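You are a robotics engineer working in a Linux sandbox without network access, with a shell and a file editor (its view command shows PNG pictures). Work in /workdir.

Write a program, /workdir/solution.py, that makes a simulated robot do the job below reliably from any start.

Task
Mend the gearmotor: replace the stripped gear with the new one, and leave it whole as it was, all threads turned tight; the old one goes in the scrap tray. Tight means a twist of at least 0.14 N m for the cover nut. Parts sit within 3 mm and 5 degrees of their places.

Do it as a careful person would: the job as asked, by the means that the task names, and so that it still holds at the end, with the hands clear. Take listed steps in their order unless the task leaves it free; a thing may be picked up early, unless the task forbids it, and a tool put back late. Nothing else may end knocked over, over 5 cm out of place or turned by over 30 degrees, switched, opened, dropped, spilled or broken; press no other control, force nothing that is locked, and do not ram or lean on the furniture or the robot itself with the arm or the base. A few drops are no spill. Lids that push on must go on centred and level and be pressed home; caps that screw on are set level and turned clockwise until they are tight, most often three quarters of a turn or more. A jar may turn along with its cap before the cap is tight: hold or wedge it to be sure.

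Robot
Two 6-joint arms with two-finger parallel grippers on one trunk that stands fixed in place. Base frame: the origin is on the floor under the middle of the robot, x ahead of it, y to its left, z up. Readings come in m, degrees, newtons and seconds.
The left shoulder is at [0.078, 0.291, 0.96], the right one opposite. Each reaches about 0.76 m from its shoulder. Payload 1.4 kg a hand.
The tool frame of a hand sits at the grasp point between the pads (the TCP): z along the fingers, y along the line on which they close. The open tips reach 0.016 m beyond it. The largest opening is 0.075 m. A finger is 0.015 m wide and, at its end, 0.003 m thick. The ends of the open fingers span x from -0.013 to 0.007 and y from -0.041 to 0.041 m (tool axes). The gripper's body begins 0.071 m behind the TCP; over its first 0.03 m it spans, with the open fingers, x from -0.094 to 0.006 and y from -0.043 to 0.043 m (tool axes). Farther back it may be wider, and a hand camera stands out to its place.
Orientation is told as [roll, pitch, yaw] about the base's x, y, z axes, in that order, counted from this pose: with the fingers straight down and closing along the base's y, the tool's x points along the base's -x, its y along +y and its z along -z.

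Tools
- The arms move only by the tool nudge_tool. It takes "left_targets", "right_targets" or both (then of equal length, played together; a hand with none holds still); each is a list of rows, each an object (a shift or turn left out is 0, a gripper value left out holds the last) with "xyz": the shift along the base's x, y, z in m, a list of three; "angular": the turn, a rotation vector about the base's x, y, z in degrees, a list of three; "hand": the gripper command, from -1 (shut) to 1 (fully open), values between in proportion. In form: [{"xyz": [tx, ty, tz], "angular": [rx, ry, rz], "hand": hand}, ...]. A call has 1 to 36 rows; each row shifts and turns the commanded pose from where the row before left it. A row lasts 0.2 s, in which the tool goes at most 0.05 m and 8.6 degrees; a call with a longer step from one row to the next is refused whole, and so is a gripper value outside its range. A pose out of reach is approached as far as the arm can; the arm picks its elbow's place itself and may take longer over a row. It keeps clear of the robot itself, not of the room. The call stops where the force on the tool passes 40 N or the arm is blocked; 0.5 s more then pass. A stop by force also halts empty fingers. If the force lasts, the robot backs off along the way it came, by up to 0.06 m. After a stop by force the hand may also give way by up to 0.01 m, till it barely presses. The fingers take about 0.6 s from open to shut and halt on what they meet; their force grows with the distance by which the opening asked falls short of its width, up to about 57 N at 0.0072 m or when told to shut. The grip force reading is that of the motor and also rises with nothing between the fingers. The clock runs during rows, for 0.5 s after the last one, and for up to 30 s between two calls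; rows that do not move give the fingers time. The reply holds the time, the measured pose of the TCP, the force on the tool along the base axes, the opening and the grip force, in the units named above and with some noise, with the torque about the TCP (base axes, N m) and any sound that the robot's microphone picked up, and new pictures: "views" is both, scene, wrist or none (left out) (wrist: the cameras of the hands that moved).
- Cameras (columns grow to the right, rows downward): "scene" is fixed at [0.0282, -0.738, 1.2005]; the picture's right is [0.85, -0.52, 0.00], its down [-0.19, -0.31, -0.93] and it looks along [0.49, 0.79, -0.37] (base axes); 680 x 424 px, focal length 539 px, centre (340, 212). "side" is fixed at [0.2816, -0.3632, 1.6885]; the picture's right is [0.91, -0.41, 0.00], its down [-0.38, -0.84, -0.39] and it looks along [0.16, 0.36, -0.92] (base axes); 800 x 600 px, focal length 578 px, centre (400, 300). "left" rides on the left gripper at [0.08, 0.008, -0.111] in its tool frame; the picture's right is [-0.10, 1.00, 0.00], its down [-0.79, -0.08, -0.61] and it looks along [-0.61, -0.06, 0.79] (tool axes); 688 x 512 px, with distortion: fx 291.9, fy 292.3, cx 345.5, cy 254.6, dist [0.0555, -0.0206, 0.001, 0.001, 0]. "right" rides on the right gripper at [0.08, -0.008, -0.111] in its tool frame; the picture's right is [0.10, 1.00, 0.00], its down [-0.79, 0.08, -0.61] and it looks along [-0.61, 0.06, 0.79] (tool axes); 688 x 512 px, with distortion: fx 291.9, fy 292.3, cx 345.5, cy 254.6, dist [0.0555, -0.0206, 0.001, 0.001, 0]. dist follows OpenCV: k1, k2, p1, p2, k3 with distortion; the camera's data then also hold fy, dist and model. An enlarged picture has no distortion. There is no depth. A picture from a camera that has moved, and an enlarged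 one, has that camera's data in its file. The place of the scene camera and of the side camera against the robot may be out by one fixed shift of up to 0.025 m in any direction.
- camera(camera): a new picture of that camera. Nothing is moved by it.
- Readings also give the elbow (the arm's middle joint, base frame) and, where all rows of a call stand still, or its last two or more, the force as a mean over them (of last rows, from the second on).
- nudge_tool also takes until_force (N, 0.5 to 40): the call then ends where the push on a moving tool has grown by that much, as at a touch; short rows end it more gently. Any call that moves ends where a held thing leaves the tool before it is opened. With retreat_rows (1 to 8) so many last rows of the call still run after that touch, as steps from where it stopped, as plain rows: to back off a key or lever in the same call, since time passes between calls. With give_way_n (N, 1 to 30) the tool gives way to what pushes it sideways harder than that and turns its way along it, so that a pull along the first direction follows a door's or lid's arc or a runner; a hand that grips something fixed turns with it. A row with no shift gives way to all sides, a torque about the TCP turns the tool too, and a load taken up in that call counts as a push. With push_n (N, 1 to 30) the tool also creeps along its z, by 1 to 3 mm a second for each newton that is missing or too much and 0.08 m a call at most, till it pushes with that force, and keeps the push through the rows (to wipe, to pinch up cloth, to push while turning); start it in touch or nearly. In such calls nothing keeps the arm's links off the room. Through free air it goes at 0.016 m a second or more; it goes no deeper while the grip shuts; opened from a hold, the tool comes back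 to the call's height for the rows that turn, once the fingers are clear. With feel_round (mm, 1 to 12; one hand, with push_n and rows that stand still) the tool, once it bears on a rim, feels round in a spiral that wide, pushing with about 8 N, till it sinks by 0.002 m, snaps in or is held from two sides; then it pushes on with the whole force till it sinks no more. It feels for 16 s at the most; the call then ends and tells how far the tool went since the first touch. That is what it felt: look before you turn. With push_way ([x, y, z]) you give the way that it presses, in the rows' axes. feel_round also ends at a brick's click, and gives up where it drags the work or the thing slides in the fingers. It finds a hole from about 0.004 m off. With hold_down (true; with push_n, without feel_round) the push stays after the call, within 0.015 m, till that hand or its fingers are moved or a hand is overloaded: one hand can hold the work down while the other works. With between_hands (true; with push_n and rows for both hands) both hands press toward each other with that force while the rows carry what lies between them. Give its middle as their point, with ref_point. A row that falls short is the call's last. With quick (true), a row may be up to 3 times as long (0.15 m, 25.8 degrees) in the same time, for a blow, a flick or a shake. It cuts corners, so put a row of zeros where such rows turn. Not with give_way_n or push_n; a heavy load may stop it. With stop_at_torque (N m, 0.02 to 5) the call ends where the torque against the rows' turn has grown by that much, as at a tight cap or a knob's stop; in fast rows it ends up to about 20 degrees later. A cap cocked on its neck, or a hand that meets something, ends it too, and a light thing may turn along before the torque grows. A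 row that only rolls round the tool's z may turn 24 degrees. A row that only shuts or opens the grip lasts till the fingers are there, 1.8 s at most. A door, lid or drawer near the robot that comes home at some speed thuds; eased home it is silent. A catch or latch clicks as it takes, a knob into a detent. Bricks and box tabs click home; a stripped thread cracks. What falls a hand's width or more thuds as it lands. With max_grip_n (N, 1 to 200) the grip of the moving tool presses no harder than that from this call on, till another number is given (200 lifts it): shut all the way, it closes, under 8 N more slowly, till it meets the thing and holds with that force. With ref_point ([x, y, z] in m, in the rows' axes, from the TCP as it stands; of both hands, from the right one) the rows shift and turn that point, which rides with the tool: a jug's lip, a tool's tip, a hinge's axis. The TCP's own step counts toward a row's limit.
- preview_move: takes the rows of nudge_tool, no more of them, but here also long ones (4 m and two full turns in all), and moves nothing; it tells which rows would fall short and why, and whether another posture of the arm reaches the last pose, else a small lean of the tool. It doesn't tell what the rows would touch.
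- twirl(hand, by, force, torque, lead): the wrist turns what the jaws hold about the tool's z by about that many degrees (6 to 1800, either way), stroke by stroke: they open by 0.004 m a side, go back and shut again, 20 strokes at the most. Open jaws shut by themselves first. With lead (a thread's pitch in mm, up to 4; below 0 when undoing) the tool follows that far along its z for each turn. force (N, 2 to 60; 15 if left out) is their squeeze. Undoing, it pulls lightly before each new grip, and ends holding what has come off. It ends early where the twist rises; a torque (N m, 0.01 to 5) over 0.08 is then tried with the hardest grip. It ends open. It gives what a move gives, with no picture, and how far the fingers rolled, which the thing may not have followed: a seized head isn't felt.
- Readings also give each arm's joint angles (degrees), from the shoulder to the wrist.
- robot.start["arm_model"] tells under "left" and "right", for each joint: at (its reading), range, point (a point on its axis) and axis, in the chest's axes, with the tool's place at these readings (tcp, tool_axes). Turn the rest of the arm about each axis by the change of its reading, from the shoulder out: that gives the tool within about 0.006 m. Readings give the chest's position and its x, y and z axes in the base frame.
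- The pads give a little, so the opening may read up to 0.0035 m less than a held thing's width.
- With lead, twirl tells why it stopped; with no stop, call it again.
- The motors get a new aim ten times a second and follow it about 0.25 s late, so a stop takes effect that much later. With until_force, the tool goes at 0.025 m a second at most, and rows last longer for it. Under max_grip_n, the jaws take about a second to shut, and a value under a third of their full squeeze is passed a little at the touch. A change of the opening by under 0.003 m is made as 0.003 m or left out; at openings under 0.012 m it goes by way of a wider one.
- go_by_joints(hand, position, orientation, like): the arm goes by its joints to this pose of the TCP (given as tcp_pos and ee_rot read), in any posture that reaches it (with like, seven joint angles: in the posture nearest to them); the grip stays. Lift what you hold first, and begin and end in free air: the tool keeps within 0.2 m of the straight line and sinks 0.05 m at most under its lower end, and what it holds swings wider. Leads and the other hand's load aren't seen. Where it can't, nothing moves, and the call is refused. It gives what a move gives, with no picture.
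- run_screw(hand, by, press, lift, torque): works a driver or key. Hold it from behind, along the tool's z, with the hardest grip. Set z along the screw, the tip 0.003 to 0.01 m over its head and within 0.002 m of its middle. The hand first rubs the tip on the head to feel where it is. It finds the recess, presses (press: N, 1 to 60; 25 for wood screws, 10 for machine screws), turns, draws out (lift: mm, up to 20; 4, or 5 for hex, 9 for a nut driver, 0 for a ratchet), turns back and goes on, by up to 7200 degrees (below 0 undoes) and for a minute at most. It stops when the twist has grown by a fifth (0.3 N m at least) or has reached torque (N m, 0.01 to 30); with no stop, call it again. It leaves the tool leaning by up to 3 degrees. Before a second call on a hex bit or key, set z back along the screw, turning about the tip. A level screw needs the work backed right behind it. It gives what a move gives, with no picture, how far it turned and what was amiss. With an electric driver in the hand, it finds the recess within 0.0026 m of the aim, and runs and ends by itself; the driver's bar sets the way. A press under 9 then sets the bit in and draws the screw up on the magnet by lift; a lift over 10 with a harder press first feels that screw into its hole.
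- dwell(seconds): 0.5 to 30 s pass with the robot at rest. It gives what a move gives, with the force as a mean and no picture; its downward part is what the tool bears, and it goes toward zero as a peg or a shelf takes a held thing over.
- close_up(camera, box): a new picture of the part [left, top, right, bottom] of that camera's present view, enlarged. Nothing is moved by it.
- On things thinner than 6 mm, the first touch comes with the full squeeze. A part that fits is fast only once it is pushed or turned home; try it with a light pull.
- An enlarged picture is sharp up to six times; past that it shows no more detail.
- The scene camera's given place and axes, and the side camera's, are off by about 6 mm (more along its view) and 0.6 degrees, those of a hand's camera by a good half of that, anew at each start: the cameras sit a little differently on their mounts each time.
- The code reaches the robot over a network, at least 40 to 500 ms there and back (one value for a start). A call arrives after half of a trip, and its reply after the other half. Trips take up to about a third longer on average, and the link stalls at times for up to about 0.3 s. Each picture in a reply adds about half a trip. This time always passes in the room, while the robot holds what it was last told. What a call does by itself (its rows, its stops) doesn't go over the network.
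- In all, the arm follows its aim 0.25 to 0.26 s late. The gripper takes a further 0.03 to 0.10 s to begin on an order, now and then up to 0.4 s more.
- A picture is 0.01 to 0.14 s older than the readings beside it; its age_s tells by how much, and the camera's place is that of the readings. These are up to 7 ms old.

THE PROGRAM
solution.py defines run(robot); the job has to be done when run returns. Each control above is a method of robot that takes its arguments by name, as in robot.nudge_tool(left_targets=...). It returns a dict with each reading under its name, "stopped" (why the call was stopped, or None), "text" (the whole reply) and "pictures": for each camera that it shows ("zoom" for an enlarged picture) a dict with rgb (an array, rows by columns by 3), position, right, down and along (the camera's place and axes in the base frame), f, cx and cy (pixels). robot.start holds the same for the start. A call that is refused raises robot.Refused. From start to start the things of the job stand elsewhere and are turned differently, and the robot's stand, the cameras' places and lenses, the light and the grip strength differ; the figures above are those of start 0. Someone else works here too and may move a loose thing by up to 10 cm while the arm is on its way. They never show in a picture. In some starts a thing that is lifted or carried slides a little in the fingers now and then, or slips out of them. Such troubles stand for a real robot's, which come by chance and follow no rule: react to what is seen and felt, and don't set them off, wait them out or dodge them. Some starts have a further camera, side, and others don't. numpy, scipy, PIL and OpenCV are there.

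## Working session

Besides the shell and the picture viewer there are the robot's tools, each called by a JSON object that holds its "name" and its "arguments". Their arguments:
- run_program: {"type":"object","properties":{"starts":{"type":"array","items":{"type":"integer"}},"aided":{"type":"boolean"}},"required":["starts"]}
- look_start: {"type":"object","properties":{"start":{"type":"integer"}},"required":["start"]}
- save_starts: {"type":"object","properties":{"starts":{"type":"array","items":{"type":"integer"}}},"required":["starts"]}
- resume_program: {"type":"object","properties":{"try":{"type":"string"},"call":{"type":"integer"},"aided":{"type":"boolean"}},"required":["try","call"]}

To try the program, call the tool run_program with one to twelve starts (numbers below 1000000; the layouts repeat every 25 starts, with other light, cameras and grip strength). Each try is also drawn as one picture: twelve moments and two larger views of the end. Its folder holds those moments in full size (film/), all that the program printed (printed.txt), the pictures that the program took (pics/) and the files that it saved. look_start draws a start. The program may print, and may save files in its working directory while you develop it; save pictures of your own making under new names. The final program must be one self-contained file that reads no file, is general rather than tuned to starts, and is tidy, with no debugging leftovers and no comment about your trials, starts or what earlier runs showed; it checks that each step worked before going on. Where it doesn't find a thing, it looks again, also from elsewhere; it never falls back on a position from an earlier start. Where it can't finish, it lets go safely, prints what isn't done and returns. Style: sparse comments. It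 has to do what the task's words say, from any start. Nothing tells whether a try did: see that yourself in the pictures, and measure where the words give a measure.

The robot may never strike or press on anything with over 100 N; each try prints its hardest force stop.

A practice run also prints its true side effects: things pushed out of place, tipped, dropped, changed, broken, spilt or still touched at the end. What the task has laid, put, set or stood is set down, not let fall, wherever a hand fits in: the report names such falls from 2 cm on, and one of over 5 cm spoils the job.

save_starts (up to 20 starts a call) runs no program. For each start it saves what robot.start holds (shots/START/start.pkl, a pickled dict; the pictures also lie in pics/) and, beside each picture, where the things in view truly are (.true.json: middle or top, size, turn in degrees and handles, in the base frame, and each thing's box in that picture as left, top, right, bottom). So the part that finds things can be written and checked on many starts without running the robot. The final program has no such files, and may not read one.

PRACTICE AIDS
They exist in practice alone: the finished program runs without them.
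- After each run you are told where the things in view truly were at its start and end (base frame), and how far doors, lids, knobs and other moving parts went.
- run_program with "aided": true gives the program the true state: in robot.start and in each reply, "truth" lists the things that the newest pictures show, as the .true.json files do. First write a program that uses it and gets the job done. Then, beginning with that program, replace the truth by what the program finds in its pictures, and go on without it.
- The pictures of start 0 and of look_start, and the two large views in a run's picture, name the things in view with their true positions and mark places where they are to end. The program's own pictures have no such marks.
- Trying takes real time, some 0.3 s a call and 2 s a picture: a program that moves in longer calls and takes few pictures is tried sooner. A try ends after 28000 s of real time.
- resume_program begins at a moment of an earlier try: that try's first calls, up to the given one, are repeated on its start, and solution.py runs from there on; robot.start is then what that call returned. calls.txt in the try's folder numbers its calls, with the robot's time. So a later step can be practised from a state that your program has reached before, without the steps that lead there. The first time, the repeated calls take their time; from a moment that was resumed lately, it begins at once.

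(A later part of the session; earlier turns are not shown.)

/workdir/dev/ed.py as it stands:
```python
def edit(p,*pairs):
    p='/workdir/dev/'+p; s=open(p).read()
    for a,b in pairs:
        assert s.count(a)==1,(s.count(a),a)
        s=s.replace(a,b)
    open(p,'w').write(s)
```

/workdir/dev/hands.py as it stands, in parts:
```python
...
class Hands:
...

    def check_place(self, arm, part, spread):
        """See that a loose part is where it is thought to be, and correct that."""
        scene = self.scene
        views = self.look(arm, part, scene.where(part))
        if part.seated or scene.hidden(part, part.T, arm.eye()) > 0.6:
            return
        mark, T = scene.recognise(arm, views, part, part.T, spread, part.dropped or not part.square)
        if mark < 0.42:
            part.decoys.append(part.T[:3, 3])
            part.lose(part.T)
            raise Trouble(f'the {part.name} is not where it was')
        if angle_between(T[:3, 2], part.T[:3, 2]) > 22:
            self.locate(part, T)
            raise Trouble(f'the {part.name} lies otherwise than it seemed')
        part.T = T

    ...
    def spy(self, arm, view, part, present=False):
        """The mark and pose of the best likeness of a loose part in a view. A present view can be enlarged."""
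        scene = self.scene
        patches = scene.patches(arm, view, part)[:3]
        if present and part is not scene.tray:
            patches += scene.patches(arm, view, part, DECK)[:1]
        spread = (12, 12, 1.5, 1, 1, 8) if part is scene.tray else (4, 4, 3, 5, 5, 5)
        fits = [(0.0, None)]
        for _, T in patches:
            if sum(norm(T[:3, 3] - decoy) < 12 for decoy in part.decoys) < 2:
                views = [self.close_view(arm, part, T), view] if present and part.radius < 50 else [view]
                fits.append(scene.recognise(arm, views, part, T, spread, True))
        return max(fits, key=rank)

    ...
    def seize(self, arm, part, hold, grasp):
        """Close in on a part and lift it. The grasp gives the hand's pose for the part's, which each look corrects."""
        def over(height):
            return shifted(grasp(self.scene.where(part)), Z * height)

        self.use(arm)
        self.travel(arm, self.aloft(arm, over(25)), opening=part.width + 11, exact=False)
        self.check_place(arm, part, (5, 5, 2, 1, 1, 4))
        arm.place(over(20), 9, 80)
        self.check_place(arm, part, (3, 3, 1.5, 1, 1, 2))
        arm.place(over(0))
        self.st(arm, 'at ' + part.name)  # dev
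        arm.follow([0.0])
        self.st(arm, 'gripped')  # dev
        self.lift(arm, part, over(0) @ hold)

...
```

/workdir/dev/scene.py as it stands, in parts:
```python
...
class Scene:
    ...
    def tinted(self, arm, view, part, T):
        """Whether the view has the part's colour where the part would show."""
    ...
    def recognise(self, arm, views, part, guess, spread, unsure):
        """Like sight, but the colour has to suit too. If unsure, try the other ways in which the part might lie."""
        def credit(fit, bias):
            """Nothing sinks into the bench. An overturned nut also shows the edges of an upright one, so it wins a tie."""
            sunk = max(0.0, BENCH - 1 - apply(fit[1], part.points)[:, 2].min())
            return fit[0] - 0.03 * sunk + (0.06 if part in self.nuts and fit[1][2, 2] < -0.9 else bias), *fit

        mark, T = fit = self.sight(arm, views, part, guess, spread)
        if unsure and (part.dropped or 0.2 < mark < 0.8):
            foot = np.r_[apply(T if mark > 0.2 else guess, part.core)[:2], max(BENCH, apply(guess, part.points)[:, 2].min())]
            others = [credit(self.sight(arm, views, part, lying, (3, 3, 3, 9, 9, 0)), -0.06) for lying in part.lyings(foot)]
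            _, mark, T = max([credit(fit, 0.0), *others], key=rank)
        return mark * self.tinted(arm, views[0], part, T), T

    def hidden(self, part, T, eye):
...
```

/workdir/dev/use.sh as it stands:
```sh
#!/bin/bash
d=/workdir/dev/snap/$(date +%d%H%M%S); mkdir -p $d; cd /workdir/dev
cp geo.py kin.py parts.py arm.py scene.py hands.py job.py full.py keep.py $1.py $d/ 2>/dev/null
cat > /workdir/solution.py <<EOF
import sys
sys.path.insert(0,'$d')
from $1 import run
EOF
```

View /tmp/m1.png

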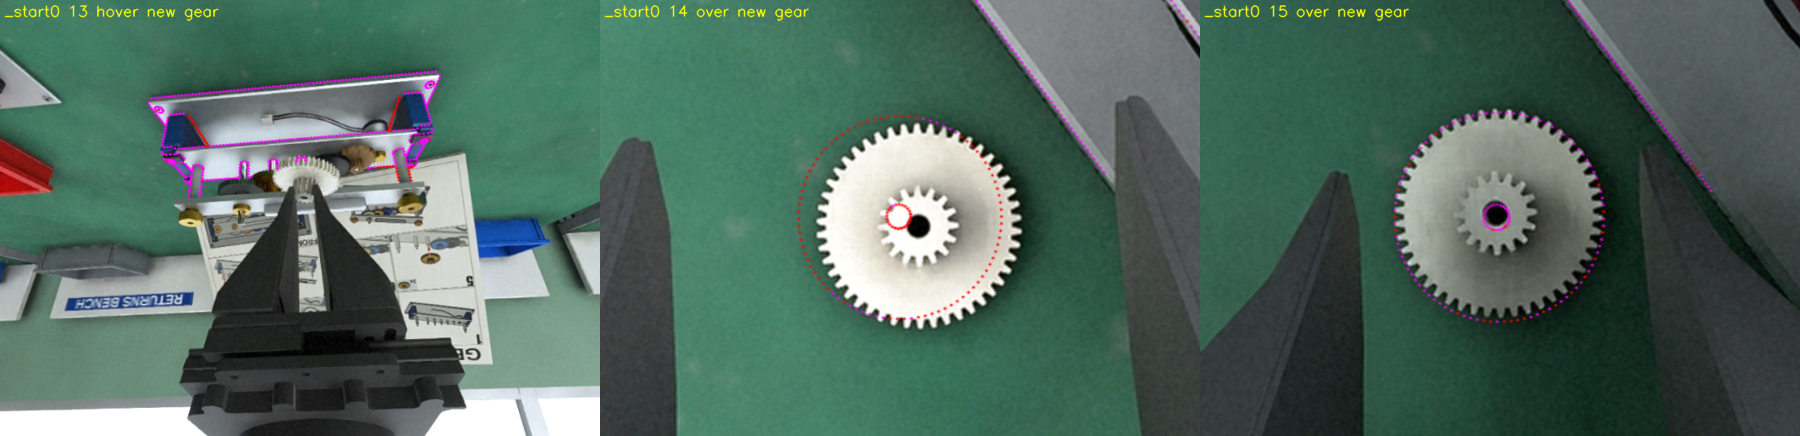

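```bash
cd /workdir/dev; python - <<'EOF'
from ed import edit
edit('scene.py',('''"""Like sight, but the colour has to suit too. If unsure, try the other ways in which the part might lie."""''','''"""Like sight, but if unsure, try the other ways in which the part might lie."""'''),
("        return mark * self.tinted(arm, views[0], part, T), T\n","        return mark, T\n"))
edit('hands.py',("""    def check_place(self, arm, part, spread):
        \"\"\"See that a loose part is where it is thought to be, and correct that.\"\"\"
""","""    def check_place(self, arm, part, close):
        \"\"\"See that a loose part is where it is thought to be, and correct that. A close hand shades its colour.\"\"\"
"""),
("""        mark, T = scene.recognise(arm, views, part, part.T, spread, part.dropped or not part.square)
        if mark < 0.42:
""","""        spread = (3, 3, 1.5, 1, 1, 2) if close else (5, 5, 2, 1, 1, 4)
        mark, T = scene.recognise(arm, views, part, part.T, spread, part.dropped or not part.square)
        if mark < 0.42 or not (close and mark > 0.6 or scene.tinted(arm, views[0], part, T)):
"""),
("self.check_place(arm, part, (5, 5, 2, 1, 1, 4))","self.check_place(arm, part, False)"),
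("self.check_place(arm, part, (3, 3, 1.5, 1, 1, 2))","self.check_place(arm, part, True)"),
("""                fits.append(scene.recognise(arm, views, part, T, spread, True))
""","""                mark, T = scene.recognise(arm, views, part, T, spread, True)
                fits.append((mark * scene.tinted(arm, views[0], part, T), T))
"""))
EOF
cd ..; bash dev/use.sh full
```

```text
(no output)
```

{"name": "run_program", "arguments": {"starts": [143,118,124,141,127,138,130,131,134,142,148,146]}}

```text
start 143: the program ran to its end; ended at 1177 s after 607 calls; force stops 0; side effects: none; picture: runs/036_start143/film.png
truly, at the start (base frame, m): new gear middle [0.563, 0.166, 0.753], turned -88.0 degrees; black gear middle [0.51, 0.161, 0.807], turned -90.0 degrees; blue gear middle [0.51, 0.135, 0.814], turned -90.0 degrees; gold gear middle [0.51, 0.108, 0.821], turned -90.0 degrees; output gear middle [0.51, 0.079, 0.839], turned -90.0 degrees; gear cover plate middle [0.51, 0.13, 0.841], turned -90.0 degrees; cover nut middle [0.51, 0.228, 0.845], turned -90.0 degrees; cover nut middle [0.51, 0.032, 0.845], turned -90.0 degrees; stripped gear middle [0.51, 0.187, 0.8], turned -90.0 degrees; scrap tray top [0.51, -0.25, 0.744], turned -90.0 degrees; scrap tray middle [0.51, -0.25, 0.757], turned -90.0 degrees
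truly, at the end (base frame, m): new gear middle [0.51, 0.187, 0.8], turned -149.0 degrees; black gear middle [0.51, 0.161, 0.807], turned -82.0 degrees; blue gear middle [0.51, 0.135, 0.814], turned -151.0 degrees; gold gear middle [0.51, 0.108, 0.821], turned -82.0 degrees; output gear middle [0.51, 0.079, 0.839], turned -90.0 degrees; gear cover plate middle [0.509, 0.13, 0.841], turned -90.0 degrees; cover nut middle [0.51, 0.228, 0.845], turned -66.0 degrees; cover nut middle [0.51, 0.032, 0.845], turned -154.0 degrees; stripped gear middle [0.509, -0.258, 0.751], turned -23.0 degrees; scrap tray top [0.51, -0.25, 0.744], turned -90.0 degrees; scrap tray middle [0.51, -0.25, 0.757], turned -90.0 degrees
eft joints allow a turn about the tool's z of: [140.0, -90.0]", 'stopped in row 7 (left hand): the torque grew by the amount asked; the commanded pose is now the measured one'] q [-34.42  40.13  78.87  30.15 103.78 -22.79] cmd [-26.19  58.82  43.76  68.87  62.08  78.58] [10.56  8.34 -6.96]
 1153.0 l rise 0.09 True [ 99.26   1.28 106.51] w 18.6 F [-1.3  1.8 -0.2] T [ 0.09 -0.02 -0.09] 
 1162.8 l    nip -9 idle 0.02 twist 0.16 [ 97.85   0.31 105.25] w 18.2 F [ 0.5 -0.9 -0.3] T [0.02 0.02 0.18] 
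 1164.3 l    nip -14 idle 0.02 twist 0.17 [ 97.9    0.32 105.72] w 18.2 F [ 0.2 -1.1  0.6] T [-0.03 -0.04  0.19] 
 1165.8 l    nip -19 idle 0.02 twist 0.19 [ 98.38   0.4  105.51] w 18.2 F [-0.2 -1.3 -0.8] T [-0.08  0.    0.21] 
 1167.3 l    nip -24 idle 0.02 twist 0.27 [ 98.35   0.22 105.45] w 18.2 F [ 0.9 -0.7 -0.8] T [-0.06  0.03  0.29] 
   fix left True  0.87 maha 1.0 dtool [ 0.06  0.26 -0.87] [0.03 0.09 0.02] [-33.  38.  77.  33.  98. -12.]
   shot 64 over second nut
   seat 0.91 0.0
DONE



............................................................................................................................................................................................................................................................................................................................................................................................................................................................................................................................................................................................................................................................................................................................................................................................................................................................................................................................................................................................................................................................................................................................................................................................................................................................................................................................................................................................................................................................................................................................................................

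start 118: the program ran to its end; ended at 1248 s after 694 calls; force stops 0; side effects: none; picture: runs/036_start118/film.png
truly, at the start (base frame, m): new gear middle [0.563, 0.166, 0.753], turned -88.0 degrees; black gear middle [0.51, 0.161, 0.807], turned -90.0 degrees; blue gear middle [0.51, 0.135, 0.814], turned -90.0 degrees; gold gear middle [0.51, 0.108, 0.821], turned -90.0 degrees; output gear middle [0.51, 0.079, 0.839], turned -90.0 degrees; gear cover plate middle [0.51, 0.13, 0.841], turned -90.0 degrees; cover nut middle [0.51, 0.228, 0.845], turned -90.0 degrees; cover nut middle [0.51, 0.032, 0.845], turned -90.0 degrees; stripped gear middle [0.51, 0.187, 0.8], turned -90.0 degrees; scrap tray top [0.51, -0.25, 0.744], turned -90.0 degrees; scrap tray middle [0.51, -0.25, 0.757], turned -90.0 degrees
truly, at the end (base frame, m): new gear middle [0.51, 0.187, 0.8], turned 143.0 degrees; black gear middle [0.51, 0.161, 0.807], turned -84.0 degrees; blue gear middle [0.51, 0.135, 0.814], turned -80.0 degrees; gold gear middle [0.51, 0.107, 0.821], turned 126.0 degrees; output gear middle [0.51, 0.079, 0.839], turned -90.0 degrees; gear cover plate middle [0.51, 0.13, 0.841], turned -90.0 degrees; cover nut middle [0.51, 0.228, 0.845], turned -63.0 degrees; cover nut middle [0.51, 0.032, 0.845], turned -81.0 degrees; stripped gear middle [0.509, -0.251, 0.751], turned -22.0 degrees; scrap tray top [0.51, -0.25, 0.744], turned -90.0 degrees; scrap tray middle [0.51, -0.25, 0.757], turned -90.0 degrees
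[ 1.  -0.6  0.5] T [-0.04 -0.04  0.09] 
 1230.4 l    nip -12 idle 0.01 twist 0.14 [ 97.72  -0.28 104.63] w 18.7 F [-0.4 -0.5 -0.6] T [-0.09 -0.02  0.15] 
 1231.8 l    nip -17 idle 0.01 twist 0.14 [ 98.03  -0.32 104.6 ] w 18.7 F [ 0.2 -1.3  0.8] T [-0.09 -0.01  0.15] 
 1233.1 l    nip -22 idle 0.01 twist 0.16 [ 97.91  -0.07 104.51] w 18.7 F [ 0.5 -1.4  0.1] T [-0.09  0.02  0.17] 
 1234.5 l    nip -27 idle 0.01 twist 0.11 [ 98.15   0.2  104.34] w 18.5 F [ 0.4 -1.3  0.4] T [ 0.05 -0.04  0.12] 
 1235.8 l    nip -32 idle 0.01 twist 0.12 [ 98.24   0.55 104.29] w 18.3 F [ 0.  -1.4 -0.3] T [-0.02  0.03  0.13] 
 1237.2 l    nip -37 idle 0.01 twist 0.25 [ 98.13   0.42 104.3 ] w 18.3 F [-1.3 -0.8 -0.2] T [-0.04  0.1   0.26] 
 1238.5 l    nip -42 idle 0.01 twist 0.23 [ 98.29   0.19 104.02] w 18.3 F [-0.4 -0.7  0.8] T [-0.12  0.1   0.24] 
   fix left True  0.9 maha 0.7 dtool [-0.21  0.57 -1.04] [ 0.17  0.08 -0.07] [-31.  37.  79.  31.  88.   4.]
   shot 76 over second nut
   seat 0.89 0.0
DONE



.........................................................................................................................................................................................................................................................................................................................................................................................................................................................................................................................................................................................................................................................................................................................................................................................................................................................................................................................................................................................................................................................................................................................................................................................................................................................................................................................................................................................................................................................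...................................................................................................

start 124: the program ran to its end; ended at 1135 s after 638 calls; force stops 0; side effects: none; picture: runs/036_start124/film.png
truly, at the start (base frame, m): new gear middle [0.304, -0.209, 0.747], turned 14.0 degrees; black gear middle [0.46, 0.111, 0.807], turned -90.0 degrees; blue gear middle [0.46, 0.085, 0.814], turned -90.0 degrees; gold gear middle [0.46, 0.058, 0.821], turned -90.0 degrees; output gear middle [0.46, 0.029, 0.839], turned -90.0 degrees; gear cover plate middle [0.46, 0.08, 0.841], turned -90.0 degrees; cover nut middle [0.46, 0.178, 0.845], turned -90.0 degrees; cover nut middle [0.46, -0.018, 0.845], turned -90.0 degrees; stripped gear middle [0.46, 0.137, 0.8], turned -90.0 degrees; scrap tray top [0.46, -0.3, 0.744], turned -90.0 degrees; scrap tray middle [0.46, -0.3, 0.757], turned -90.0 degrees; leaflet middle [0.63, 0.113, 0.873], turned -90.0 degrees
truly, at the end (base frame, m): new gear middle [0.46, 0.137, 0.8], turned -122.0 degrees; black gear middle [0.46, 0.111, 0.807], turned -85.0 degrees; blue gear middle [0.46, 0.085, 0.814], turned -77.0 degrees; gold gear middle [0.46, 0.057, 0.821], turned -171.0 degrees; output gear middle [0.46, 0.029, 0.839], turned -87.0 degrees; gear cover plate middle [0.46, 0.08, 0.841], turned -90.0 degrees; cover nut middle [0.46, 0.178, 0.845], turned -47.0 degrees; cover nut middle [0.46, -0.018, 0.845], turned 57.0 degrees; stripped gear middle [0.471, -0.298, 0.751], turned -101.0 degrees; scrap tray top [0.46, -0.3, 0.744], turned -90.0 degrees; scrap tray middle [0.46, -0.3, 0.757], turned -90.0 degrees
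  59.87  93.17 -13.33] cmd [ 34.67  54.38  51.37  75.5   81.19 107.2 ] [-0.    7.7  -3.41]
 1110.2 r rise 0.20 True [ 98.72   1.52 105.88] w 18.6 F [-0.9 -0.3  0.5] T [-0.09 -0.13 -0.07] 
 1118.9 r    nip 67 idle 0.01 twist 0.14 [ 99.33   0.44 102.56] w 18.6 F [2.8 1.  1.4] T [0.08 0.34 0.15] 
 1120.3 r    nip 62 idle 0.01 twist 0.13 [ 99.26   0.82 102.74] w 18.6 F [3.  0.9 1.6] T [0.   0.27 0.14] 
 1121.7 r    nip 57 idle 0.01 twist 0.15 [100.03   1.37 102.52] w 18.4 F [1.6 0.5 0.9] T [-0.01  0.18  0.16] 
 1123.0 r    nip 52 idle 0.01 twist 0.17 [ 99.35   0.65 102.71] w 18.4 F [ 1.  -1.2  0.9] T [0.01 0.15 0.18] 
 1124.4 r    nip 47 idle 0.01 twist 0.22 [ 99.82   0.91 102.7 ] w 18.4 F [ 0.1 -1.1  0.2] T [0.02 0.08 0.23] 
 1125.8 r    nip 42 idle 0.01 twist 0.25 [ 99.88   0.99 102.79] w 18.4 F [ 1.  -1.3 -0.3] T [0.12 0.06 0.26] 
   fix right True  0.76 maha 2.4 dtool [-0.58  1.4  -0.66] [ 0.05 -0.01  0.18] [36. 51. 51. 65. 91. -6.]
   shot 71 over second nut
   seat 0.92 0.1
DONE



.........................................................................................................................................................................................................................................................................................................................................................................................................................................................................................................................................................................................................................................................................................................................................................................................................................................................................................................................................................................................................................................................................................................................................................................................................................................................................................................................................................................................................................................................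...................................................................................................

start 141: the program ran to its end; ended at 1036 s after 600 calls; force stops 0; side effects: none; picture: runs/036_start141/film.png
truly, at the start (base frame, m): new gear middle [0.472, -0.338, 0.751], turned 100.0 degrees; black gear middle [0.51, -0.211, 0.807], turned -135.0 degrees; blue gear middle [0.491, -0.23, 0.814], turned -135.0 degrees; gold gear middle [0.472, -0.249, 0.821], turned -135.0 degrees; output gear middle [0.452, -0.269, 0.839], turned -135.0 degrees; gear cover plate middle [0.488, -0.233, 0.841], turned -135.0 degrees; cover nut middle [0.557, -0.164, 0.845], turned -135.0 degrees; cover nut middle [0.419, -0.302, 0.845], turned -135.0 degrees; stripped gear middle [0.528, -0.193, 0.8], turned -135.0 degrees; scrap tray top [0.219, -0.502, 0.744], turned -135.0 degrees; scrap tray middle [0.219, -0.502, 0.757], turned -135.0 degrees; leaflet middle [0.649, -0.478, 0.873], turned -149.0 degrees
truly, at the end (base frame, m): new gear middle [0.528, -0.193, 0.8], turned 177.0 degrees; black gear middle [0.51, -0.211, 0.807], turned -149.0 degrees; blue gear middle [0.491, -0.23, 0.814], turned 166.0 degrees; gold gear middle [0.472, -0.249, 0.821], turned -140.0 degrees; output gear middle [0.452, -0.269, 0.839], turned -57.0 degrees; gear cover plate middle [0.488, -0.234, 0.841], turned -135.0 degrees; cover nut middle [0.557, -0.164, 0.845], turned 156.0 degrees; cover nut middle [0.419, -0.302, 0.845], turned -98.0 degrees; stripped gear middle [0.214, -0.502, 0.751], turned -165.0 degrees; scrap tray top [0.219, -0.502, 0.744], turned -135.0 degrees; scrap tray middle [0.219, -0.502, 0.757], turned -135.0 degrees; leaflet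 middle [0.649, -0.478, 0.873], turned -149.0 degrees
e torque grew by the amount asked; the commanded pose is now the measured one'] q [ -7.58  18.35 111.78  46.41  91.02 107.3 ] cmd [ -7.4   17.89 111.91  46.46  91.53 108.28] [0.65 2.3  2.59]
 1012.4 r rise 0.51 True [ 99.6    0.8  101.28] w 18.7 F [-0.1 -0.4  1. ] T [-0.03  0.08  0.  ] 
 1022.7 r    nip 25 idle 0.03 twist 0.08 [ 98.7    1.23 104.9 ] w 18.3 F [-1.3  0.3  1.2] T [0.01 0.12 0.11] 
 1024.1 r    nip 20 idle 0.03 twist 0.11 [ 98.63   1.4  104.74] w 18.3 F [-1.  -1.   0.1] T [ 0.08 -0.02  0.14] 
 1025.5 r    nip 15 idle 0.03 twist 0.14 [ 98.61   1.44 104.82] w 18.3 F [-0.8 -0.8 -0.2] T [0.1  0.08 0.17] 
 1026.9 r    nip 10 idle 0.03 twist 0.19 [ 98.67   1.56 104.87] w 18.3 F [-0.3 -0.4  0.4] T [0.06 0.03 0.22] 
 1028.3 r    nip 5 idle 0.03 twist 0.25 [ 98.45   1.97 104.9 ] w 18.3 F [ 0.8 -0.1  1.2] T [-0.07  0.04  0.28] 
   fix right True  0.85 maha 5.6 dtool [ 0.28  1.21 -0.6 ] [-0.13 -0.13  0.11] [ 0. 29. 90. 59. 91. -7.]
   shot 64 over second nut
   seat 0.9 0.1
DONE



...................................................................................................................................................................................................................................................................................................................................................................................................................................................................................................................................................................................................................................................................................................................................................................................................................................................................................................................................................................................................................................................................................................................................................................................................................................................................................................................................................................................................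.........................................................................................................................................................

start 127: the program ran to its end; ended at 1135 s after 569 calls; force stops 0; side effects: none; picture: runs/036_start127/film.png
truly, at the start (base frame, m): new gear middle [0.344, -0.148, 0.75], turned -134.0 degrees; black gear middle [0.41, 0.161, 0.807], turned -90.0 degrees; blue gear middle [0.41, 0.135, 0.814], turned -90.0 degrees; gold gear middle [0.41, 0.108, 0.821], turned -90.0 degrees; output gear middle [0.41, 0.079, 0.839], turned -90.0 degrees; gear cover plate middle [0.41, 0.13, 0.841], turned -90.0 degrees; cover nut middle [0.41, 0.228, 0.845], turned -90.0 degrees; cover nut middle [0.41, 0.032, 0.845], turned -90.0 degrees; stripped gear middle [0.41, 0.187, 0.8], turned -90.0 degrees; scrap tray top [0.41, -0.25, 0.744], turned -90.0 degrees; scrap tray middle [0.41, -0.25, 0.757], turned -90.0 degrees; leaflet middle [0.7, 0.147, 0.873], turned -107.0 degrees
truly, at the end (base frame, m): new gear middle [0.41, 0.187, 0.8], turned -175.0 degrees; black gear middle [0.41, 0.161, 0.807], turned -25.0 degrees; blue gear middle [0.41, 0.135, 0.814], turned -97.0 degrees; gold gear middle [0.41, 0.108, 0.821], turned -83.0 degrees; output gear middle [0.41, 0.079, 0.839], turned -42.0 degrees; gear cover plate middle [0.411, 0.131, 0.841], turned -90.0 degrees; cover nut middle [0.41, 0.228, 0.845], turned -6.0 degrees; cover nut middle [0.41, 0.032, 0.845], turned -76.0 degrees; stripped gear middle [0.422, -0.249, 0.751], turned -112.0 degrees; scrap tray top [0.41, -0.25, 0.744], turned -90.0 degrees; scrap tray middle [0.41, -0.25, 0.757], turned -90.0 degrees
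 grew by the amount asked; the commanded pose is now the measured one'] q [-43.22  41.32  75.86  60.97  88.71  76.23] cmd [-42.51  35.11  85.77  57.02  89.47 114.44] [5.17 2.   3.51]
 1106.9 l rise 0.42 True [ 99.26  -2.78 101.43] w 18.5 F [ 0.2  0.9 -0.4] T [ 0.14  0.23 -0.04] 
 1117.9 l    nip -15 idle 0.01 twist 0.13 [ 99.67   0.51 105.34] w 18.2 F [-0.6  0.3  0.1] T [ 0.1  -0.01  0.14] 
 1119.5 l    nip -20 idle 0.01 twist 0.18 [ 99.88   0.55 105.31] w 18.2 F [-0.6  0.3 -0.4] T [ 0.09 -0.02  0.19] 
 1121.0 l    nip -25 idle 0.01 twist 0.21 [100.15   0.56 105.33] w 18.2 F [0.  0.5 0.8] T [0.06 0.01 0.22] 
 1122.5 l    nip -30 idle 0.01 twist 0.22 [100.34   0.71 105.31] w 18.2 F [-0.2 -0.2  1.5] T [0.02 0.02 0.23] 
 1124.1 l    nip -35 idle 0.01 twist 0.27 [100.24   0.28 105.46] w 18.5 F [-1.6  0.   0. ] T [0.01 0.01 0.28] 
   fix left True  0.9 maha 2.3 dtool [ 0.77  0.84 -0.5 ] [ 0.06 -0.07  0.17] [-37.  52.  49.  76.  89.  -8.]
   shot 62 over second nut
   seat 0.89 0.0
DONE



.........................................................................................................................................................................................................................................................................................................................................................................................................................................................................................................................................................................................................................................................................................................................................................................................................................................................................................................................................................................................................................................................................................................................................................................................................................................................................................................................................................................................................................................................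...................................................................................................

start 138: the program ran to its end; ended at 1085 s after 566 calls; force stops 0; side effects: none; picture: runs/036_start138/film.png
truly, at the start (base frame, m): new gear middle [0.368, -0.083, 0.751], turned -112.0 degrees; black gear middle [0.46, 0.161, 0.807], turned -90.0 degrees; blue gear middle [0.46, 0.135, 0.814], turned -90.0 degrees; gold gear middle [0.46, 0.108, 0.821], turned -90.0 degrees; output gear middle [0.46, 0.079, 0.839], turned -90.0 degrees; gear cover plate middle [0.46, 0.13, 0.841], turned -90.0 degrees; cover nut middle [0.46, 0.228, 0.845], turned -90.0 degrees; cover nut middle [0.46, 0.032, 0.845], turned -90.0 degrees; stripped gear middle [0.46, 0.187, 0.8], turned -90.0 degrees; scrap tray top [0.46, -0.25, 0.744], turned -90.0 degrees; scrap tray middle [0.46, -0.25, 0.757], turned -90.0 degrees; leaflet middle [0.659, 0.149, 0.873], turned -80.0 degrees
truly, at the end (base frame, m): new gear middle [0.46, 0.187, 0.8], turned -157.0 degrees; black gear middle [0.46, 0.161, 0.807], turned -22.0 degrees; blue gear middle [0.46, 0.135, 0.814], turned -99.0 degrees; gold gear middle [0.46, 0.107, 0.821], turned -95.0 degrees; output gear middle [0.46, 0.079, 0.839], turned -90.0 degrees; gear cover plate middle [0.46, 0.131, 0.841], turned -90.0 degrees; cover nut middle [0.46, 0.228, 0.845], turned -64.0 degrees; cover nut middle [0.46, 0.032, 0.845], turned -15.0 degrees; stripped gear middle [0.459, -0.25, 0.751], turned -67.0 degrees; scrap tray top [0.46, -0.25, 0.744], turned -90.0 degrees; scrap tray middle [0.46, -0.25, 0.757], turned -90.0 degrees
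6] w 18.5 F [ 3.  -0.4  1. ] T [-0.14  0.14 -0.1 ] 
 1066.0 l    nip -6 idle 0.02 twist 0.04 [ 99.16  -1.64 101.62] w 18.5 F [-0.3 -0.3  0.4] T [ 0.05 -0.04  0.06] 
 1067.5 l    nip -11 idle 0.02 twist 0.07 [ 99.6   -2.37 101.71] w 18.5 F [-0.4 -0.5 -0.4] T [0.09 0.05 0.09] 
 1069.0 l    nip -16 idle 0.02 twist 0.11 [ 99.01  -1.91 101.44] w 18.5 F [-0.4 -0.1  0.7] T [ 0.02 -0.04  0.13] 
 1070.5 l    nip -21 idle 0.02 twist 0.17 [ 98.85  -1.68 101.54] w 18.5 F [-0.9 -0.4 -1.7] T [0.04 0.04 0.19] 
 1072.1 l    nip -26 idle 0.02 twist 0.15 [ 98.98  -1.68 101.64] w 18.5 F [-1.8  1.4 -1.5] T [0.01 0.01 0.17] 
 1073.6 l    nip -31 idle 0.02 twist 0.20 [ 99.4   -1.97 101.58] w 18.5 F [-1.1 -1.2  0.2] T [-0.1   0.    0.22] 
 1075.1 l    nip -36 idle 0.02 twist 0.25 [ 99.35  -2.05 101.63] w 18.5 F [-0.4 -1.3 -0.8] T [ 0.09 -0.16  0.27] 
   fix left True  0.88 maha 5.2 dtool [ 1.08  1.73 -1.43] [0.18 0.   0.2 ] [-33.  52.  50.  68.  89.  -2.]
   shot 57 over second nut
   seat 0.89 0.0
DONE



.........................................................................................................................................................................................................................................................................................................................................................................................................................................................................................................................................................................................................................................................................................................................................................................................................................................................................................................................................................................................................................................................................................................................................................................................................................................................................................................................................................................................................................................................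...................................................................................................

start 130: the program ran to its end; ended at 1145 s after 545 calls; force stops 0; side effects: none; picture: runs/036_start130/film.png
truly, at the start (base frame, m): new gear middle [0.554, -0.043, 0.747], turned -126.0 degrees; black gear middle [0.46, 0.061, 0.807], turned -90.0 degrees; blue gear middle [0.46, 0.035, 0.814], turned -90.0 degrees; gold gear middle [0.46, 0.008, 0.821], turned -90.0 degrees; output gear middle [0.46, -0.021, 0.839], turned -90.0 degrees; gear cover plate middle [0.46, 0.03, 0.841], turned -90.0 degrees; cover nut middle [0.46, 0.128, 0.845], turned -90.0 degrees; cover nut middle [0.46, -0.068, 0.845], turned -90.0 degrees; stripped gear middle [0.46, 0.087, 0.8], turned -90.0 degrees; scrap tray top [0.438, -0.286, 0.744], turned -153.0 degrees; scrap tray middle [0.438, -0.286, 0.757], turned -153.0 degrees
truly, at the end (base frame, m): new gear middle [0.46, 0.087, 0.8], turned -156.0 degrees; black gear middle [0.46, 0.061, 0.807], turned -83.0 degrees; blue gear middle [0.46, 0.035, 0.814], turned -92.0 degrees; gold gear middle [0.46, 0.007, 0.821], turned -85.0 degrees; output gear middle [0.46, -0.021, 0.839], turned -140.0 degrees; gear cover plate middle [0.46, 0.031, 0.841], turned -90.0 degrees; cover nut middle [0.46, 0.128, 0.845], turned -68.0 degrees; cover nut middle [0.46, -0.068, 0.845], turned -166.0 degrees; stripped gear middle [0.443, -0.285, 0.751], turned -60.0 degrees; scrap tray top [0.438, -0.286, 0.744], turned -153.0 degrees; scrap tray middle [0.438, -0.286, 0.757], turned -153.0 degrees
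   0.13 105.07] w 18.6 F [ 0.   0.6 -0.7] T [-0.02 -0.09 -0.12] 
 1123.6 r    nip 56 idle -0.01 twist 0.12 [ 98.4   1.8 103.2] w 18.8 F [-0.6 -1.2  0.4] T [0.03 0.05 0.11] 
 1125.3 r    nip 51 idle -0.01 twist 0.09 [ 98.17   1.83 103.3 ] w 18.6 F [-0.2 -0.5 -0.2] T [0.08 0.09 0.08] 
 1126.9 r    nip 46 idle -0.01 twist 0.13 [ 98.28   2.34 103.42] w 18.4 F [ 1.5 -0.3 -0.5] T [0.05 0.01 0.12] 
 1128.6 r    nip 41 idle -0.01 twist 0.15 [ 98.68   2.78 103.41] w 18.2 F [1.4 0.9 0.5] T [-0.01  0.11  0.14] 
 1130.3 r    nip 36 idle -0.01 twist 0.22 [ 98.62   2.71 103.48] w 18.2 F [ 0.5 -0.5  0. ] T [0.05 0.08 0.21] 
 1131.9 r    nip 31 idle -0.01 twist 0.21 [ 99.13   3.07 103.48] w 18.2 F [-0.5 -0.4  0. ] T [0.06 0.1  0.2 ] 
 1133.6 r    nip 26 idle -0.01 twist 0.30 [ 99.51   3.34 103.43] w 18.4 F [ 0.5  1.5 -0.2] T [-0.1   0.02  0.29] 
   fix right True  0.84 maha 5.7 dtool [-1.04  1.06 -0.05] [-0.09  0.2   0.18] [29. 48. 57. 66. 89.  0.]
   shot 57 over second nut
   seat 0.88 0.3
DONE



.........................................................................................................................................................................................................................................................................................................................................................................................................................................................................................................................................................................................................................................................................................................................................................................................................................................................................................................................................................................................................................................................................................................................................................................................................................................................................................................................................................................................................................................................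...................................................................................................

start 131: the program ran to its end; ended at 1178 s after 619 calls; force stops 0; side effects: none; picture: runs/036_start131/film.png
truly, at the start (base frame, m): new gear middle [0.582, 0.218, 0.747], turned -110.0 degrees; black gear middle [0.51, 0.261, 0.807], turned -90.0 degrees; blue gear middle [0.51, 0.235, 0.814], turned -90.0 degrees; gold gear middle [0.51, 0.208, 0.821], turned -90.0 degrees; output gear middle [0.51, 0.179, 0.839], turned -90.0 degrees; gear cover plate middle [0.51, 0.23, 0.841], turned -90.0 degrees; cover nut middle [0.51, 0.328, 0.845], turned -90.0 degrees; cover nut middle [0.51, 0.132, 0.845], turned -90.0 degrees; stripped gear middle [0.51, 0.287, 0.8], turned -90.0 degrees; scrap tray top [0.51, -0.15, 0.744], turned -90.0 degrees; scrap tray middle [0.51, -0.15, 0.757], turned -90.0 degrees
truly, at the end (base frame, m): new gear middle [0.51, 0.287, 0.8], turned -20.0 degrees; black gear middle [0.51, 0.261, 0.807], turned -83.0 degrees; blue gear middle [0.51, 0.235, 0.814], turned 165.0 degrees; gold gear middle [0.51, 0.208, 0.821], turned -86.0 degrees; output gear middle [0.51, 0.179, 0.839], turned -90.0 degrees; gear cover plate middle [0.509, 0.23, 0.841], turned -90.0 degrees; cover nut middle [0.51, 0.328, 0.845], turned -146.0 degrees; cover nut middle [0.51, 0.132, 0.845], turned 173.0 degrees; stripped gear middle [0.511, -0.15, 0.751], turned -23.0 degrees; scrap tray top [0.51, -0.15, 0.744], turned -90.0 degrees; scrap tray middle [0.51, -0.15, 0.757], turned -90.0 degrees
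  1.62 103.01] w 18.7 F [ 1.5 -2.4  1.5] T [0.06 0.06 0.13] 
 1158.5 l    nip 4 idle 0.01 twist 0.14 [ 99.53   1.66 103.09] w 18.7 F [-0.5 -0.1 -1.7] T [0.02 0.   0.15] 
 1160.1 l    nip -1 idle 0.01 twist 0.21 [ 99.77   1.57 103.07] w 18.7 F [-0.8 -1.4 -1.4] T [0.02 0.03 0.22] 
 1161.6 l    nip -6 idle 0.01 twist 0.13 [100.01   1.19 103.16] w 18.7 F [-0.7 -0.7 -1.7] T [0.02 0.08 0.14] 
 1163.2 l    nip -11 idle 0.01 twist 0.13 [100.28   1.31 103.17] w 18.5 F [-0.9 -1.1  0.7] T [0.13 0.02 0.14] 
 1164.7 l    nip -16 idle 0.01 twist 0.17 [ 99.92   1.3  103.39] w 18.2 F [ 1.1 -0.6 -0.3] T [0.03 0.04 0.18] 
 1166.2 l    nip -21 idle 0.01 twist 0.25 [100.63   1.02 103.36] w 18.2 F [-0.7 -1.9 -0.3] T [-0.04 -0.03  0.26] 
 1167.8 l    nip -26 idle 0.01 twist 0.31 [100.46   1.05 103.47] w 18.2 F [ 1.  -2.1  0.4] T [0.05 0.   0.32] 
   fix left True  0.91 maha 0.8 dtool [ 0.28  0.37 -0.92] [ 0.1   0.   -0.05] [-20.  52.  49.  68.  90.   1.]
   shot 69 over second nut
   seat 0.92 0.0
DONE



.........................................................................................................................................................................................................................................................................................................................................................................................................................................................................................................................................................................................................................................................................................................................................................................................................................................................................................................................................................................................................................................................................................................................................................................................................................................................................................................................................................................................................................................................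...................................................................................................

start 134: the program ran to its end; ended at 1126 s after 576 calls; force stops 0; side effects: none; picture: runs/036_start134/film.png
truly, at the start (base frame, m): new gear middle [0.54, 0.04, 0.747], turned -20.0 degrees; black gear middle [0.46, 0.161, 0.807], turned -90.0 degrees; blue gear middle [0.46, 0.135, 0.814], turned -90.0 degrees; gold gear middle [0.46, 0.108, 0.821], turned -90.0 degrees; output gear middle [0.46, 0.079, 0.839], turned -90.0 degrees; gear cover plate middle [0.46, 0.13, 0.841], turned -90.0 degrees; cover nut middle [0.46, 0.228, 0.845], turned -90.0 degrees; cover nut middle [0.46, 0.032, 0.845], turned -90.0 degrees; stripped gear middle [0.46, 0.187, 0.8], turned -90.0 degrees; scrap tray top [0.46, -0.25, 0.744], turned -90.0 degrees; scrap tray middle [0.46, -0.25, 0.757], turned -90.0 degrees; leaflet middle [0.711, 0.109, 0.873], turned -85.0 degrees
truly, at the end (base frame, m): new gear middle [0.46, 0.187, 0.8], turned -20.0 degrees; black gear middle [0.46, 0.161, 0.807], turned -85.0 degrees; blue gear middle [0.46, 0.135, 0.814], turned -92.0 degrees; gold gear middle [0.46, 0.108, 0.821], turned -95.0 degrees; output gear middle [0.46, 0.079, 0.839], turned -90.0 degrees; gear cover plate middle [0.46, 0.131, 0.841], turned -90.0 degrees; cover nut middle [0.46, 0.228, 0.845], turned 101.0 degrees; cover nut middle [0.46, 0.032, 0.845], turned -125.0 degrees; stripped gear middle [0.458, -0.249, 0.751], turned -69.0 degrees; scrap tray top [0.46, -0.25, 0.744], turned -90.0 degrees; scrap tray middle [0.46, -0.25, 0.757], turned -90.0 degrees
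grew by the amount asked; the commanded pose is now the measured one'] q [-33.22  52.15  55.88  63.18  93.05 -19.58] cmd [-34.53  54.19  52.37  74.15  79.33  89.96] [ 9.94  2.04 -2.29]
 1098.6 l rise -0.04 True [ 98.69  -3.74 104.13] w 18.6 F [0.6 0.6 0.7] T [-0.2   0.04 -0.09] 
 1108.8 l    nip -4 idle -0.01 twist 0.16 [ 99.35   0.64 105.36] w 18.2 F [0.6 0.  0.3] T [0.05 0.04 0.15] 
 1110.3 l    nip -9 idle -0.01 twist 0.18 [ 99.9    0.31 105.37] w 18.2 F [-0.5 -0.3  0.2] T [-0.01  0.    0.17] 
 1111.9 l    nip -14 idle -0.01 twist 0.21 [ 99.76   0.54 105.18] w 18.2 F [ 0.4 -0.4 -0.2] T [0.1  0.03 0.2 ] 
 1113.5 l    nip -19 idle -0.01 twist 0.21 [ 99.86   0.56 105.09] w 18.2 F [-0.4 -1.3  0.5] T [0.07 0.02 0.2 ] 
 1115.0 l    nip -24 idle -0.01 twist 0.30 [100.28   0.46 105.2 ] w 18.2 F [ 0.2  0.  -0.4] T [ 0.17 -0.05  0.29] 
   fix left True  0.9 maha 4.6 dtool [ 0.85  1.84 -0.73] [0.24 0.   0.25] [-33.  52.  50.  68.  91. -13.]
   shot 61 over second nut
   seat 0.89 0.0
DONE



.........................................................................................................................................................................................................................................................................................................................................................................................................................................................................................................................................................................................................................................................................................................................................................................................................................................................................................................................................................................................................................................................................................................................................................................................................................................................................................................................................................................................................................................................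...................................................................................................

start 142: the program ran to its end; ended at 1172 s after 613 calls; force stops 0; side effects: none; picture: runs/036_start142/film.png
truly, at the start (base frame, m): new gear middle [0.452, -0.302, 0.747], turned 170.0 degrees; black gear middle [0.475, -0.176, 0.807], turned -135.0 degrees; blue gear middle [0.456, -0.194, 0.814], turned -135.0 degrees; gold gear middle [0.437, -0.214, 0.821], turned -135.0 degrees; output gear middle [0.416, -0.234, 0.839], turned -135.0 degrees; gear cover plate middle [0.453, -0.198, 0.841], turned -135.0 degrees; cover nut middle [0.522, -0.128, 0.845], turned -135.0 degrees; cover nut middle [0.383, -0.267, 0.845], turned -135.0 degrees; stripped gear middle [0.493, -0.158, 0.8], turned -135.0 degrees; scrap tray top [0.184, -0.467, 0.744], turned -135.0 degrees; scrap tray middle [0.184, -0.467, 0.757], turned -135.0 degrees; leaflet middle [0.544, -0.46, 0.873], turned -129.0 degrees
truly, at the end (base frame, m): new gear middle [0.452, -0.302, 0.747], turned 170.0 degrees; black gear middle [0.286, -0.352, 0.747], turned 162.0 degrees; blue gear middle [0.411, -0.045, 0.747], turned 162.0 degrees; gold gear middle [0.311, -0.14, 0.747], turned 163.0 degrees; output gear middle [0.285, -0.247, 0.758], turned -150.0 degrees; gear cover plate middle [0.394, -0.142, 0.748], turned -135.0 degrees; cover nut middle [0.458, -0.024, 0.746], turned -76.0 degrees; cover nut middle [0.329, -0.317, 0.746], turned -161.0 degrees; stripped gear middle [0.183, -0.462, 0.751], turned 115.0 degrees; scrap tray top [0.184, -0.467, 0.744], turned -135.0 degrees; scrap tray middle [0.184, -0.467, 0.757], turned -135.0 degrees; leaflet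 middle [0.544, -0.46, 0.873], turned -129.0 degrees
, "left joints allow a turn about the tool's z of: [50.0, 0.0]"] q [-89.89  37.66  65.83  54.93  89.07  61.11] cmd [25.35  0.09 98.53 74.19 87.57  3.95] [198.21 609.18  64.42]
Traceback (most recent call last):
  File "/workdir/dev/snap/28203333/full.py", line 40, in run
    try: h.withdraw()
         ~~~~~~~~~~^^
  File "/workdir/dev/snap/28203333/job.py", line 326, in withdraw
    self.use(None)
    ~~~~~~~~^^^^^^
  File "/workdir/dev/snap/28203333/hands.py", line 42, in use
    self.travel(self.busy, self.lookout(self.busy, *LOOKOUTS[-1]), 200, exact=False)
    ~~~~~~~~~~~^^^^^^^^^^^^^^^^^^^^^^^^^^^^^^^^^^^^^^^^^^^^^^^^^^^^^^^^^^^^^^^^^^^^^
  File "/workdir/dev/snap/28203333/hands.py", line 57, in travel
    arm.follow(steps + last, rest=int(not exact))
    ~~~~~~~~~~^^^^^^^^^^^^^^^^^^^^^^^^^^^^^^^^^^^
  File "/workdir/dev/snap/28203333/arm.py", line 142, in follow
    raise Trouble(self.reply['stopped'] or f'the {self.side} arm fell short')
arm.Trouble: the left arm fell short



....................................................................................................................................................................................................................................................................................................................................................................................................................................................................................................................................................................................................................................................................................................................................................................................................................................................................................................................................................................................................................................................................................................................................................................................................................................................................................................................................................................................................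........................................................................................................................................................

start 148: the program ran to its end; ended at 1181 s after 583 calls; force stops 0; side effects: none; picture: runs/036_start148/film.png
truly, at the start (base frame, m): new gear middle [0.45, -0.101, 0.752], turned 2.0 degrees; black gear middle [0.51, 0.061, 0.807], turned -90.0 degrees; blue gear middle [0.51, 0.035, 0.814], turned -90.0 degrees; gold gear middle [0.51, 0.008, 0.821], turned -90.0 degrees; output gear middle [0.51, -0.021, 0.839], turned -90.0 degrees; gear cover plate middle [0.51, 0.03, 0.841], turned -90.0 degrees; cover nut middle [0.51, 0.128, 0.845], turned -90.0 degrees; cover nut middle [0.51, -0.068, 0.845], turned -90.0 degrees; stripped gear middle [0.51, 0.087, 0.8], turned -90.0 degrees; scrap tray top [0.51, -0.35, 0.744], turned -90.0 degrees; scrap tray middle [0.51, -0.35, 0.757], turned -90.0 degrees
truly, at the end (base frame, m): new gear middle [0.51, 0.087, 0.8], turned 17.0 degrees; black gear middle [0.51, 0.061, 0.807], turned -84.0 degrees; blue gear middle [0.51, 0.035, 0.814], turned -108.0 degrees; gold gear middle [0.51, 0.008, 0.821], turned 144.0 degrees; output gear middle [0.51, -0.021, 0.839], turned -103.0 degrees; gear cover plate middle [0.51, 0.029, 0.841], turned -90.0 degrees; cover nut middle [0.51, 0.128, 0.845], turned -98.0 degrees; cover nut middle [0.51, -0.068, 0.845], turned -78.0 degrees; stripped gear middle [0.511, -0.355, 0.751], turned -109.0 degrees; scrap tray top [0.51, -0.35, 0.744], turned -90.0 degrees; scrap tray middle [0.51, -0.35, 0.757], turned -90.0 degrees
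ue [101.09   3.53 110.96] w 18.2 F [0.5 0.7 2.1] T [ 0.15 -0.15 -0.11] 
 1161.0 r    nip 53 idle 0.02 twist 0.11 [ 97.64   0.25 104.19] w 18.8 F [1.3 0.7 0.4] T [0.01 0.07 0.13] 
 1162.5 r    nip 48 idle 0.02 twist 0.15 [ 97.77   0.37 104.26] w 18.8 F [2.  0.3 1.1] T [-0.08  0.02  0.17] 
 1164.1 r    nip 43 idle 0.02 twist 0.09 [ 97.46   0.75 104.61] w 18.8 F [ 1.9  0.2 -0.8] T [0.05 0.13 0.11] 
 1165.7 r    nip 38 idle 0.02 twist 0.06 [ 97.37   1.35 104.8 ] w 18.5 F [1.4 0.8 0.3] T [-0.03  0.04  0.08] 
 1167.3 r    nip 33 idle 0.02 twist 0.09 [ 96.89   2.17 105.  ] w 18.3 F [ 1.   0.6 -0.4] T [0.06 0.08 0.11] 
 1168.8 r    nip 28 idle 0.02 twist 0.25 [ 97.18   2.32 105.04] w 18.3 F [ 1.5 -1.4  0.2] T [0.16 0.12 0.27] 
 1170.3 r    nip 23 idle 0.02 twist 0.25 [ 97.51   2.4  104.75] w 18.3 F [ 0.5 -1.2  0.4] T [ 0.11 -0.01  0.27] 
   fix right True  0.84 maha 1.9 dtool [-0.01  0.93 -1.17] [-0.    0.06  0.1 ] [28. 36. 82. 32. 87.  1.]
   shot 57 over second nut
   seat 0.81 0.0
DONE



.........................................................................................................................................................................................................................................................................................................................................................................................................................................................................................................................................................................................................................................................................................................................................................................................................................................................................................................................................................................................................................................................................................................................................................................................................................................................................................................................................................................................................................................................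...................................................................................................

start 146: the program ran to its end; ended at 932 s after 531 calls; force stops 0; side effects: none; picture: runs/036_start146/film.png
truly, at the start (base frame, m): new gear middle [0.381, -0.06, 0.747], turned -61.0 degrees; black gear middle [0.46, 0.111, 0.807], turned -90.0 degrees; blue gear middle [0.46, 0.085, 0.814], turned -90.0 degrees; gold gear middle [0.46, 0.058, 0.821], turned -90.0 degrees; output gear middle [0.46, 0.029, 0.839], turned -90.0 degrees; gear cover plate middle [0.46, 0.08, 0.841], turned -90.0 degrees; cover nut middle [0.46, 0.178, 0.845], turned -90.0 degrees; cover nut middle [0.46, -0.018, 0.845], turned -90.0 degrees; stripped gear middle [0.46, 0.137, 0.8], turned -90.0 degrees; scrap tray top [0.503, -0.143, 0.744], turned 147.0 degrees; scrap tray middle [0.503, -0.143, 0.757], turned 147.0 degrees
truly, at the end (base frame, m): new gear middle [0.46, 0.137, 0.8], turned -77.0 degrees; black gear middle [0.46, 0.111, 0.807], turned -84.0 degrees; blue gear middle [0.46, 0.085, 0.814], turned -96.0 degrees; gold gear middle [0.46, 0.058, 0.821], turned -95.0 degrees; output gear middle [0.46, 0.029, 0.839], turned -90.0 degrees; gear cover plate middle [0.46, 0.081, 0.841], turned -90.0 degrees; cover nut middle [0.46, 0.178, 0.845], turned -58.0 degrees; cover nut middle [0.46, -0.018, 0.845], turned -113.0 degrees; stripped gear middle [0.507, -0.155, 0.751], turned -140.0 degrees; scrap tray top [0.503, -0.143, 0.744], turned 147.0 degrees; scrap tray middle [0.503, -0.143, 0.757], turned 147.0 degrees
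): the torque grew by the amount asked; the commanded pose is now the measured one'] q [ 37.33  50.97  56.02  64.5   98.3  -59.92] cmd [ 35.37  52.8   53.71  73.78  80.02 112.01] [ 0.17 10.28 -4.77]
  908.9 r rise 0.10 True [100.58   0.85 106.73] w 18.5 F [-0.5  0.2  0.9] T [-0.04 -0.14 -0.07] 
  917.5 r    nip 64 idle 0.03 twist 0.09 [ 97.52   2.1  104.15] w 18.5 F [-1.1 -1.3  0. ] T [0.03 0.04 0.12] 
  918.8 r    nip 59 idle 0.03 twist 0.11 [ 97.46   2.33 104.26] w 18.5 F [1.4 1.  0.2] T [0.02 0.11 0.14] 
  920.2 r    nip 54 idle 0.03 twist 0.20 [ 98.     2.81 104.26] w 18.5 F [ 1.4 -0.4 -0.3] T [0.03 0.09 0.23] 
  921.5 r    nip 49 idle 0.03 twist 0.22 [ 98.37   3.18 104.16] w 18.5 F [ 1.4 -0.3  0.3] T [0.   0.06 0.25] 
  922.9 r    nip 44 idle 0.03 twist 0.28 [ 97.84   2.97 104.46] w 18.5 F [ 2.   0.3 -0.3] T [0.1  0.11 0.31] 
   fix right True  0.84 maha 3.9 dtool [-1.01  1.32 -0.45] [ 0.03 -0.05  0.23] [37. 51. 50. 64. 91. -9.]
   shot 54 over second nut
   seat 0.9 0.0
DONE



.........................................................................................................................................................................................................................................................................................................................................................................................................................................................................................................................................................................................................................................................................................................................................................................................................................................................................................................................................................................................................................................................................................................................................................................................................................................................................................................................................................................................................................................................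...................................................................................................
```

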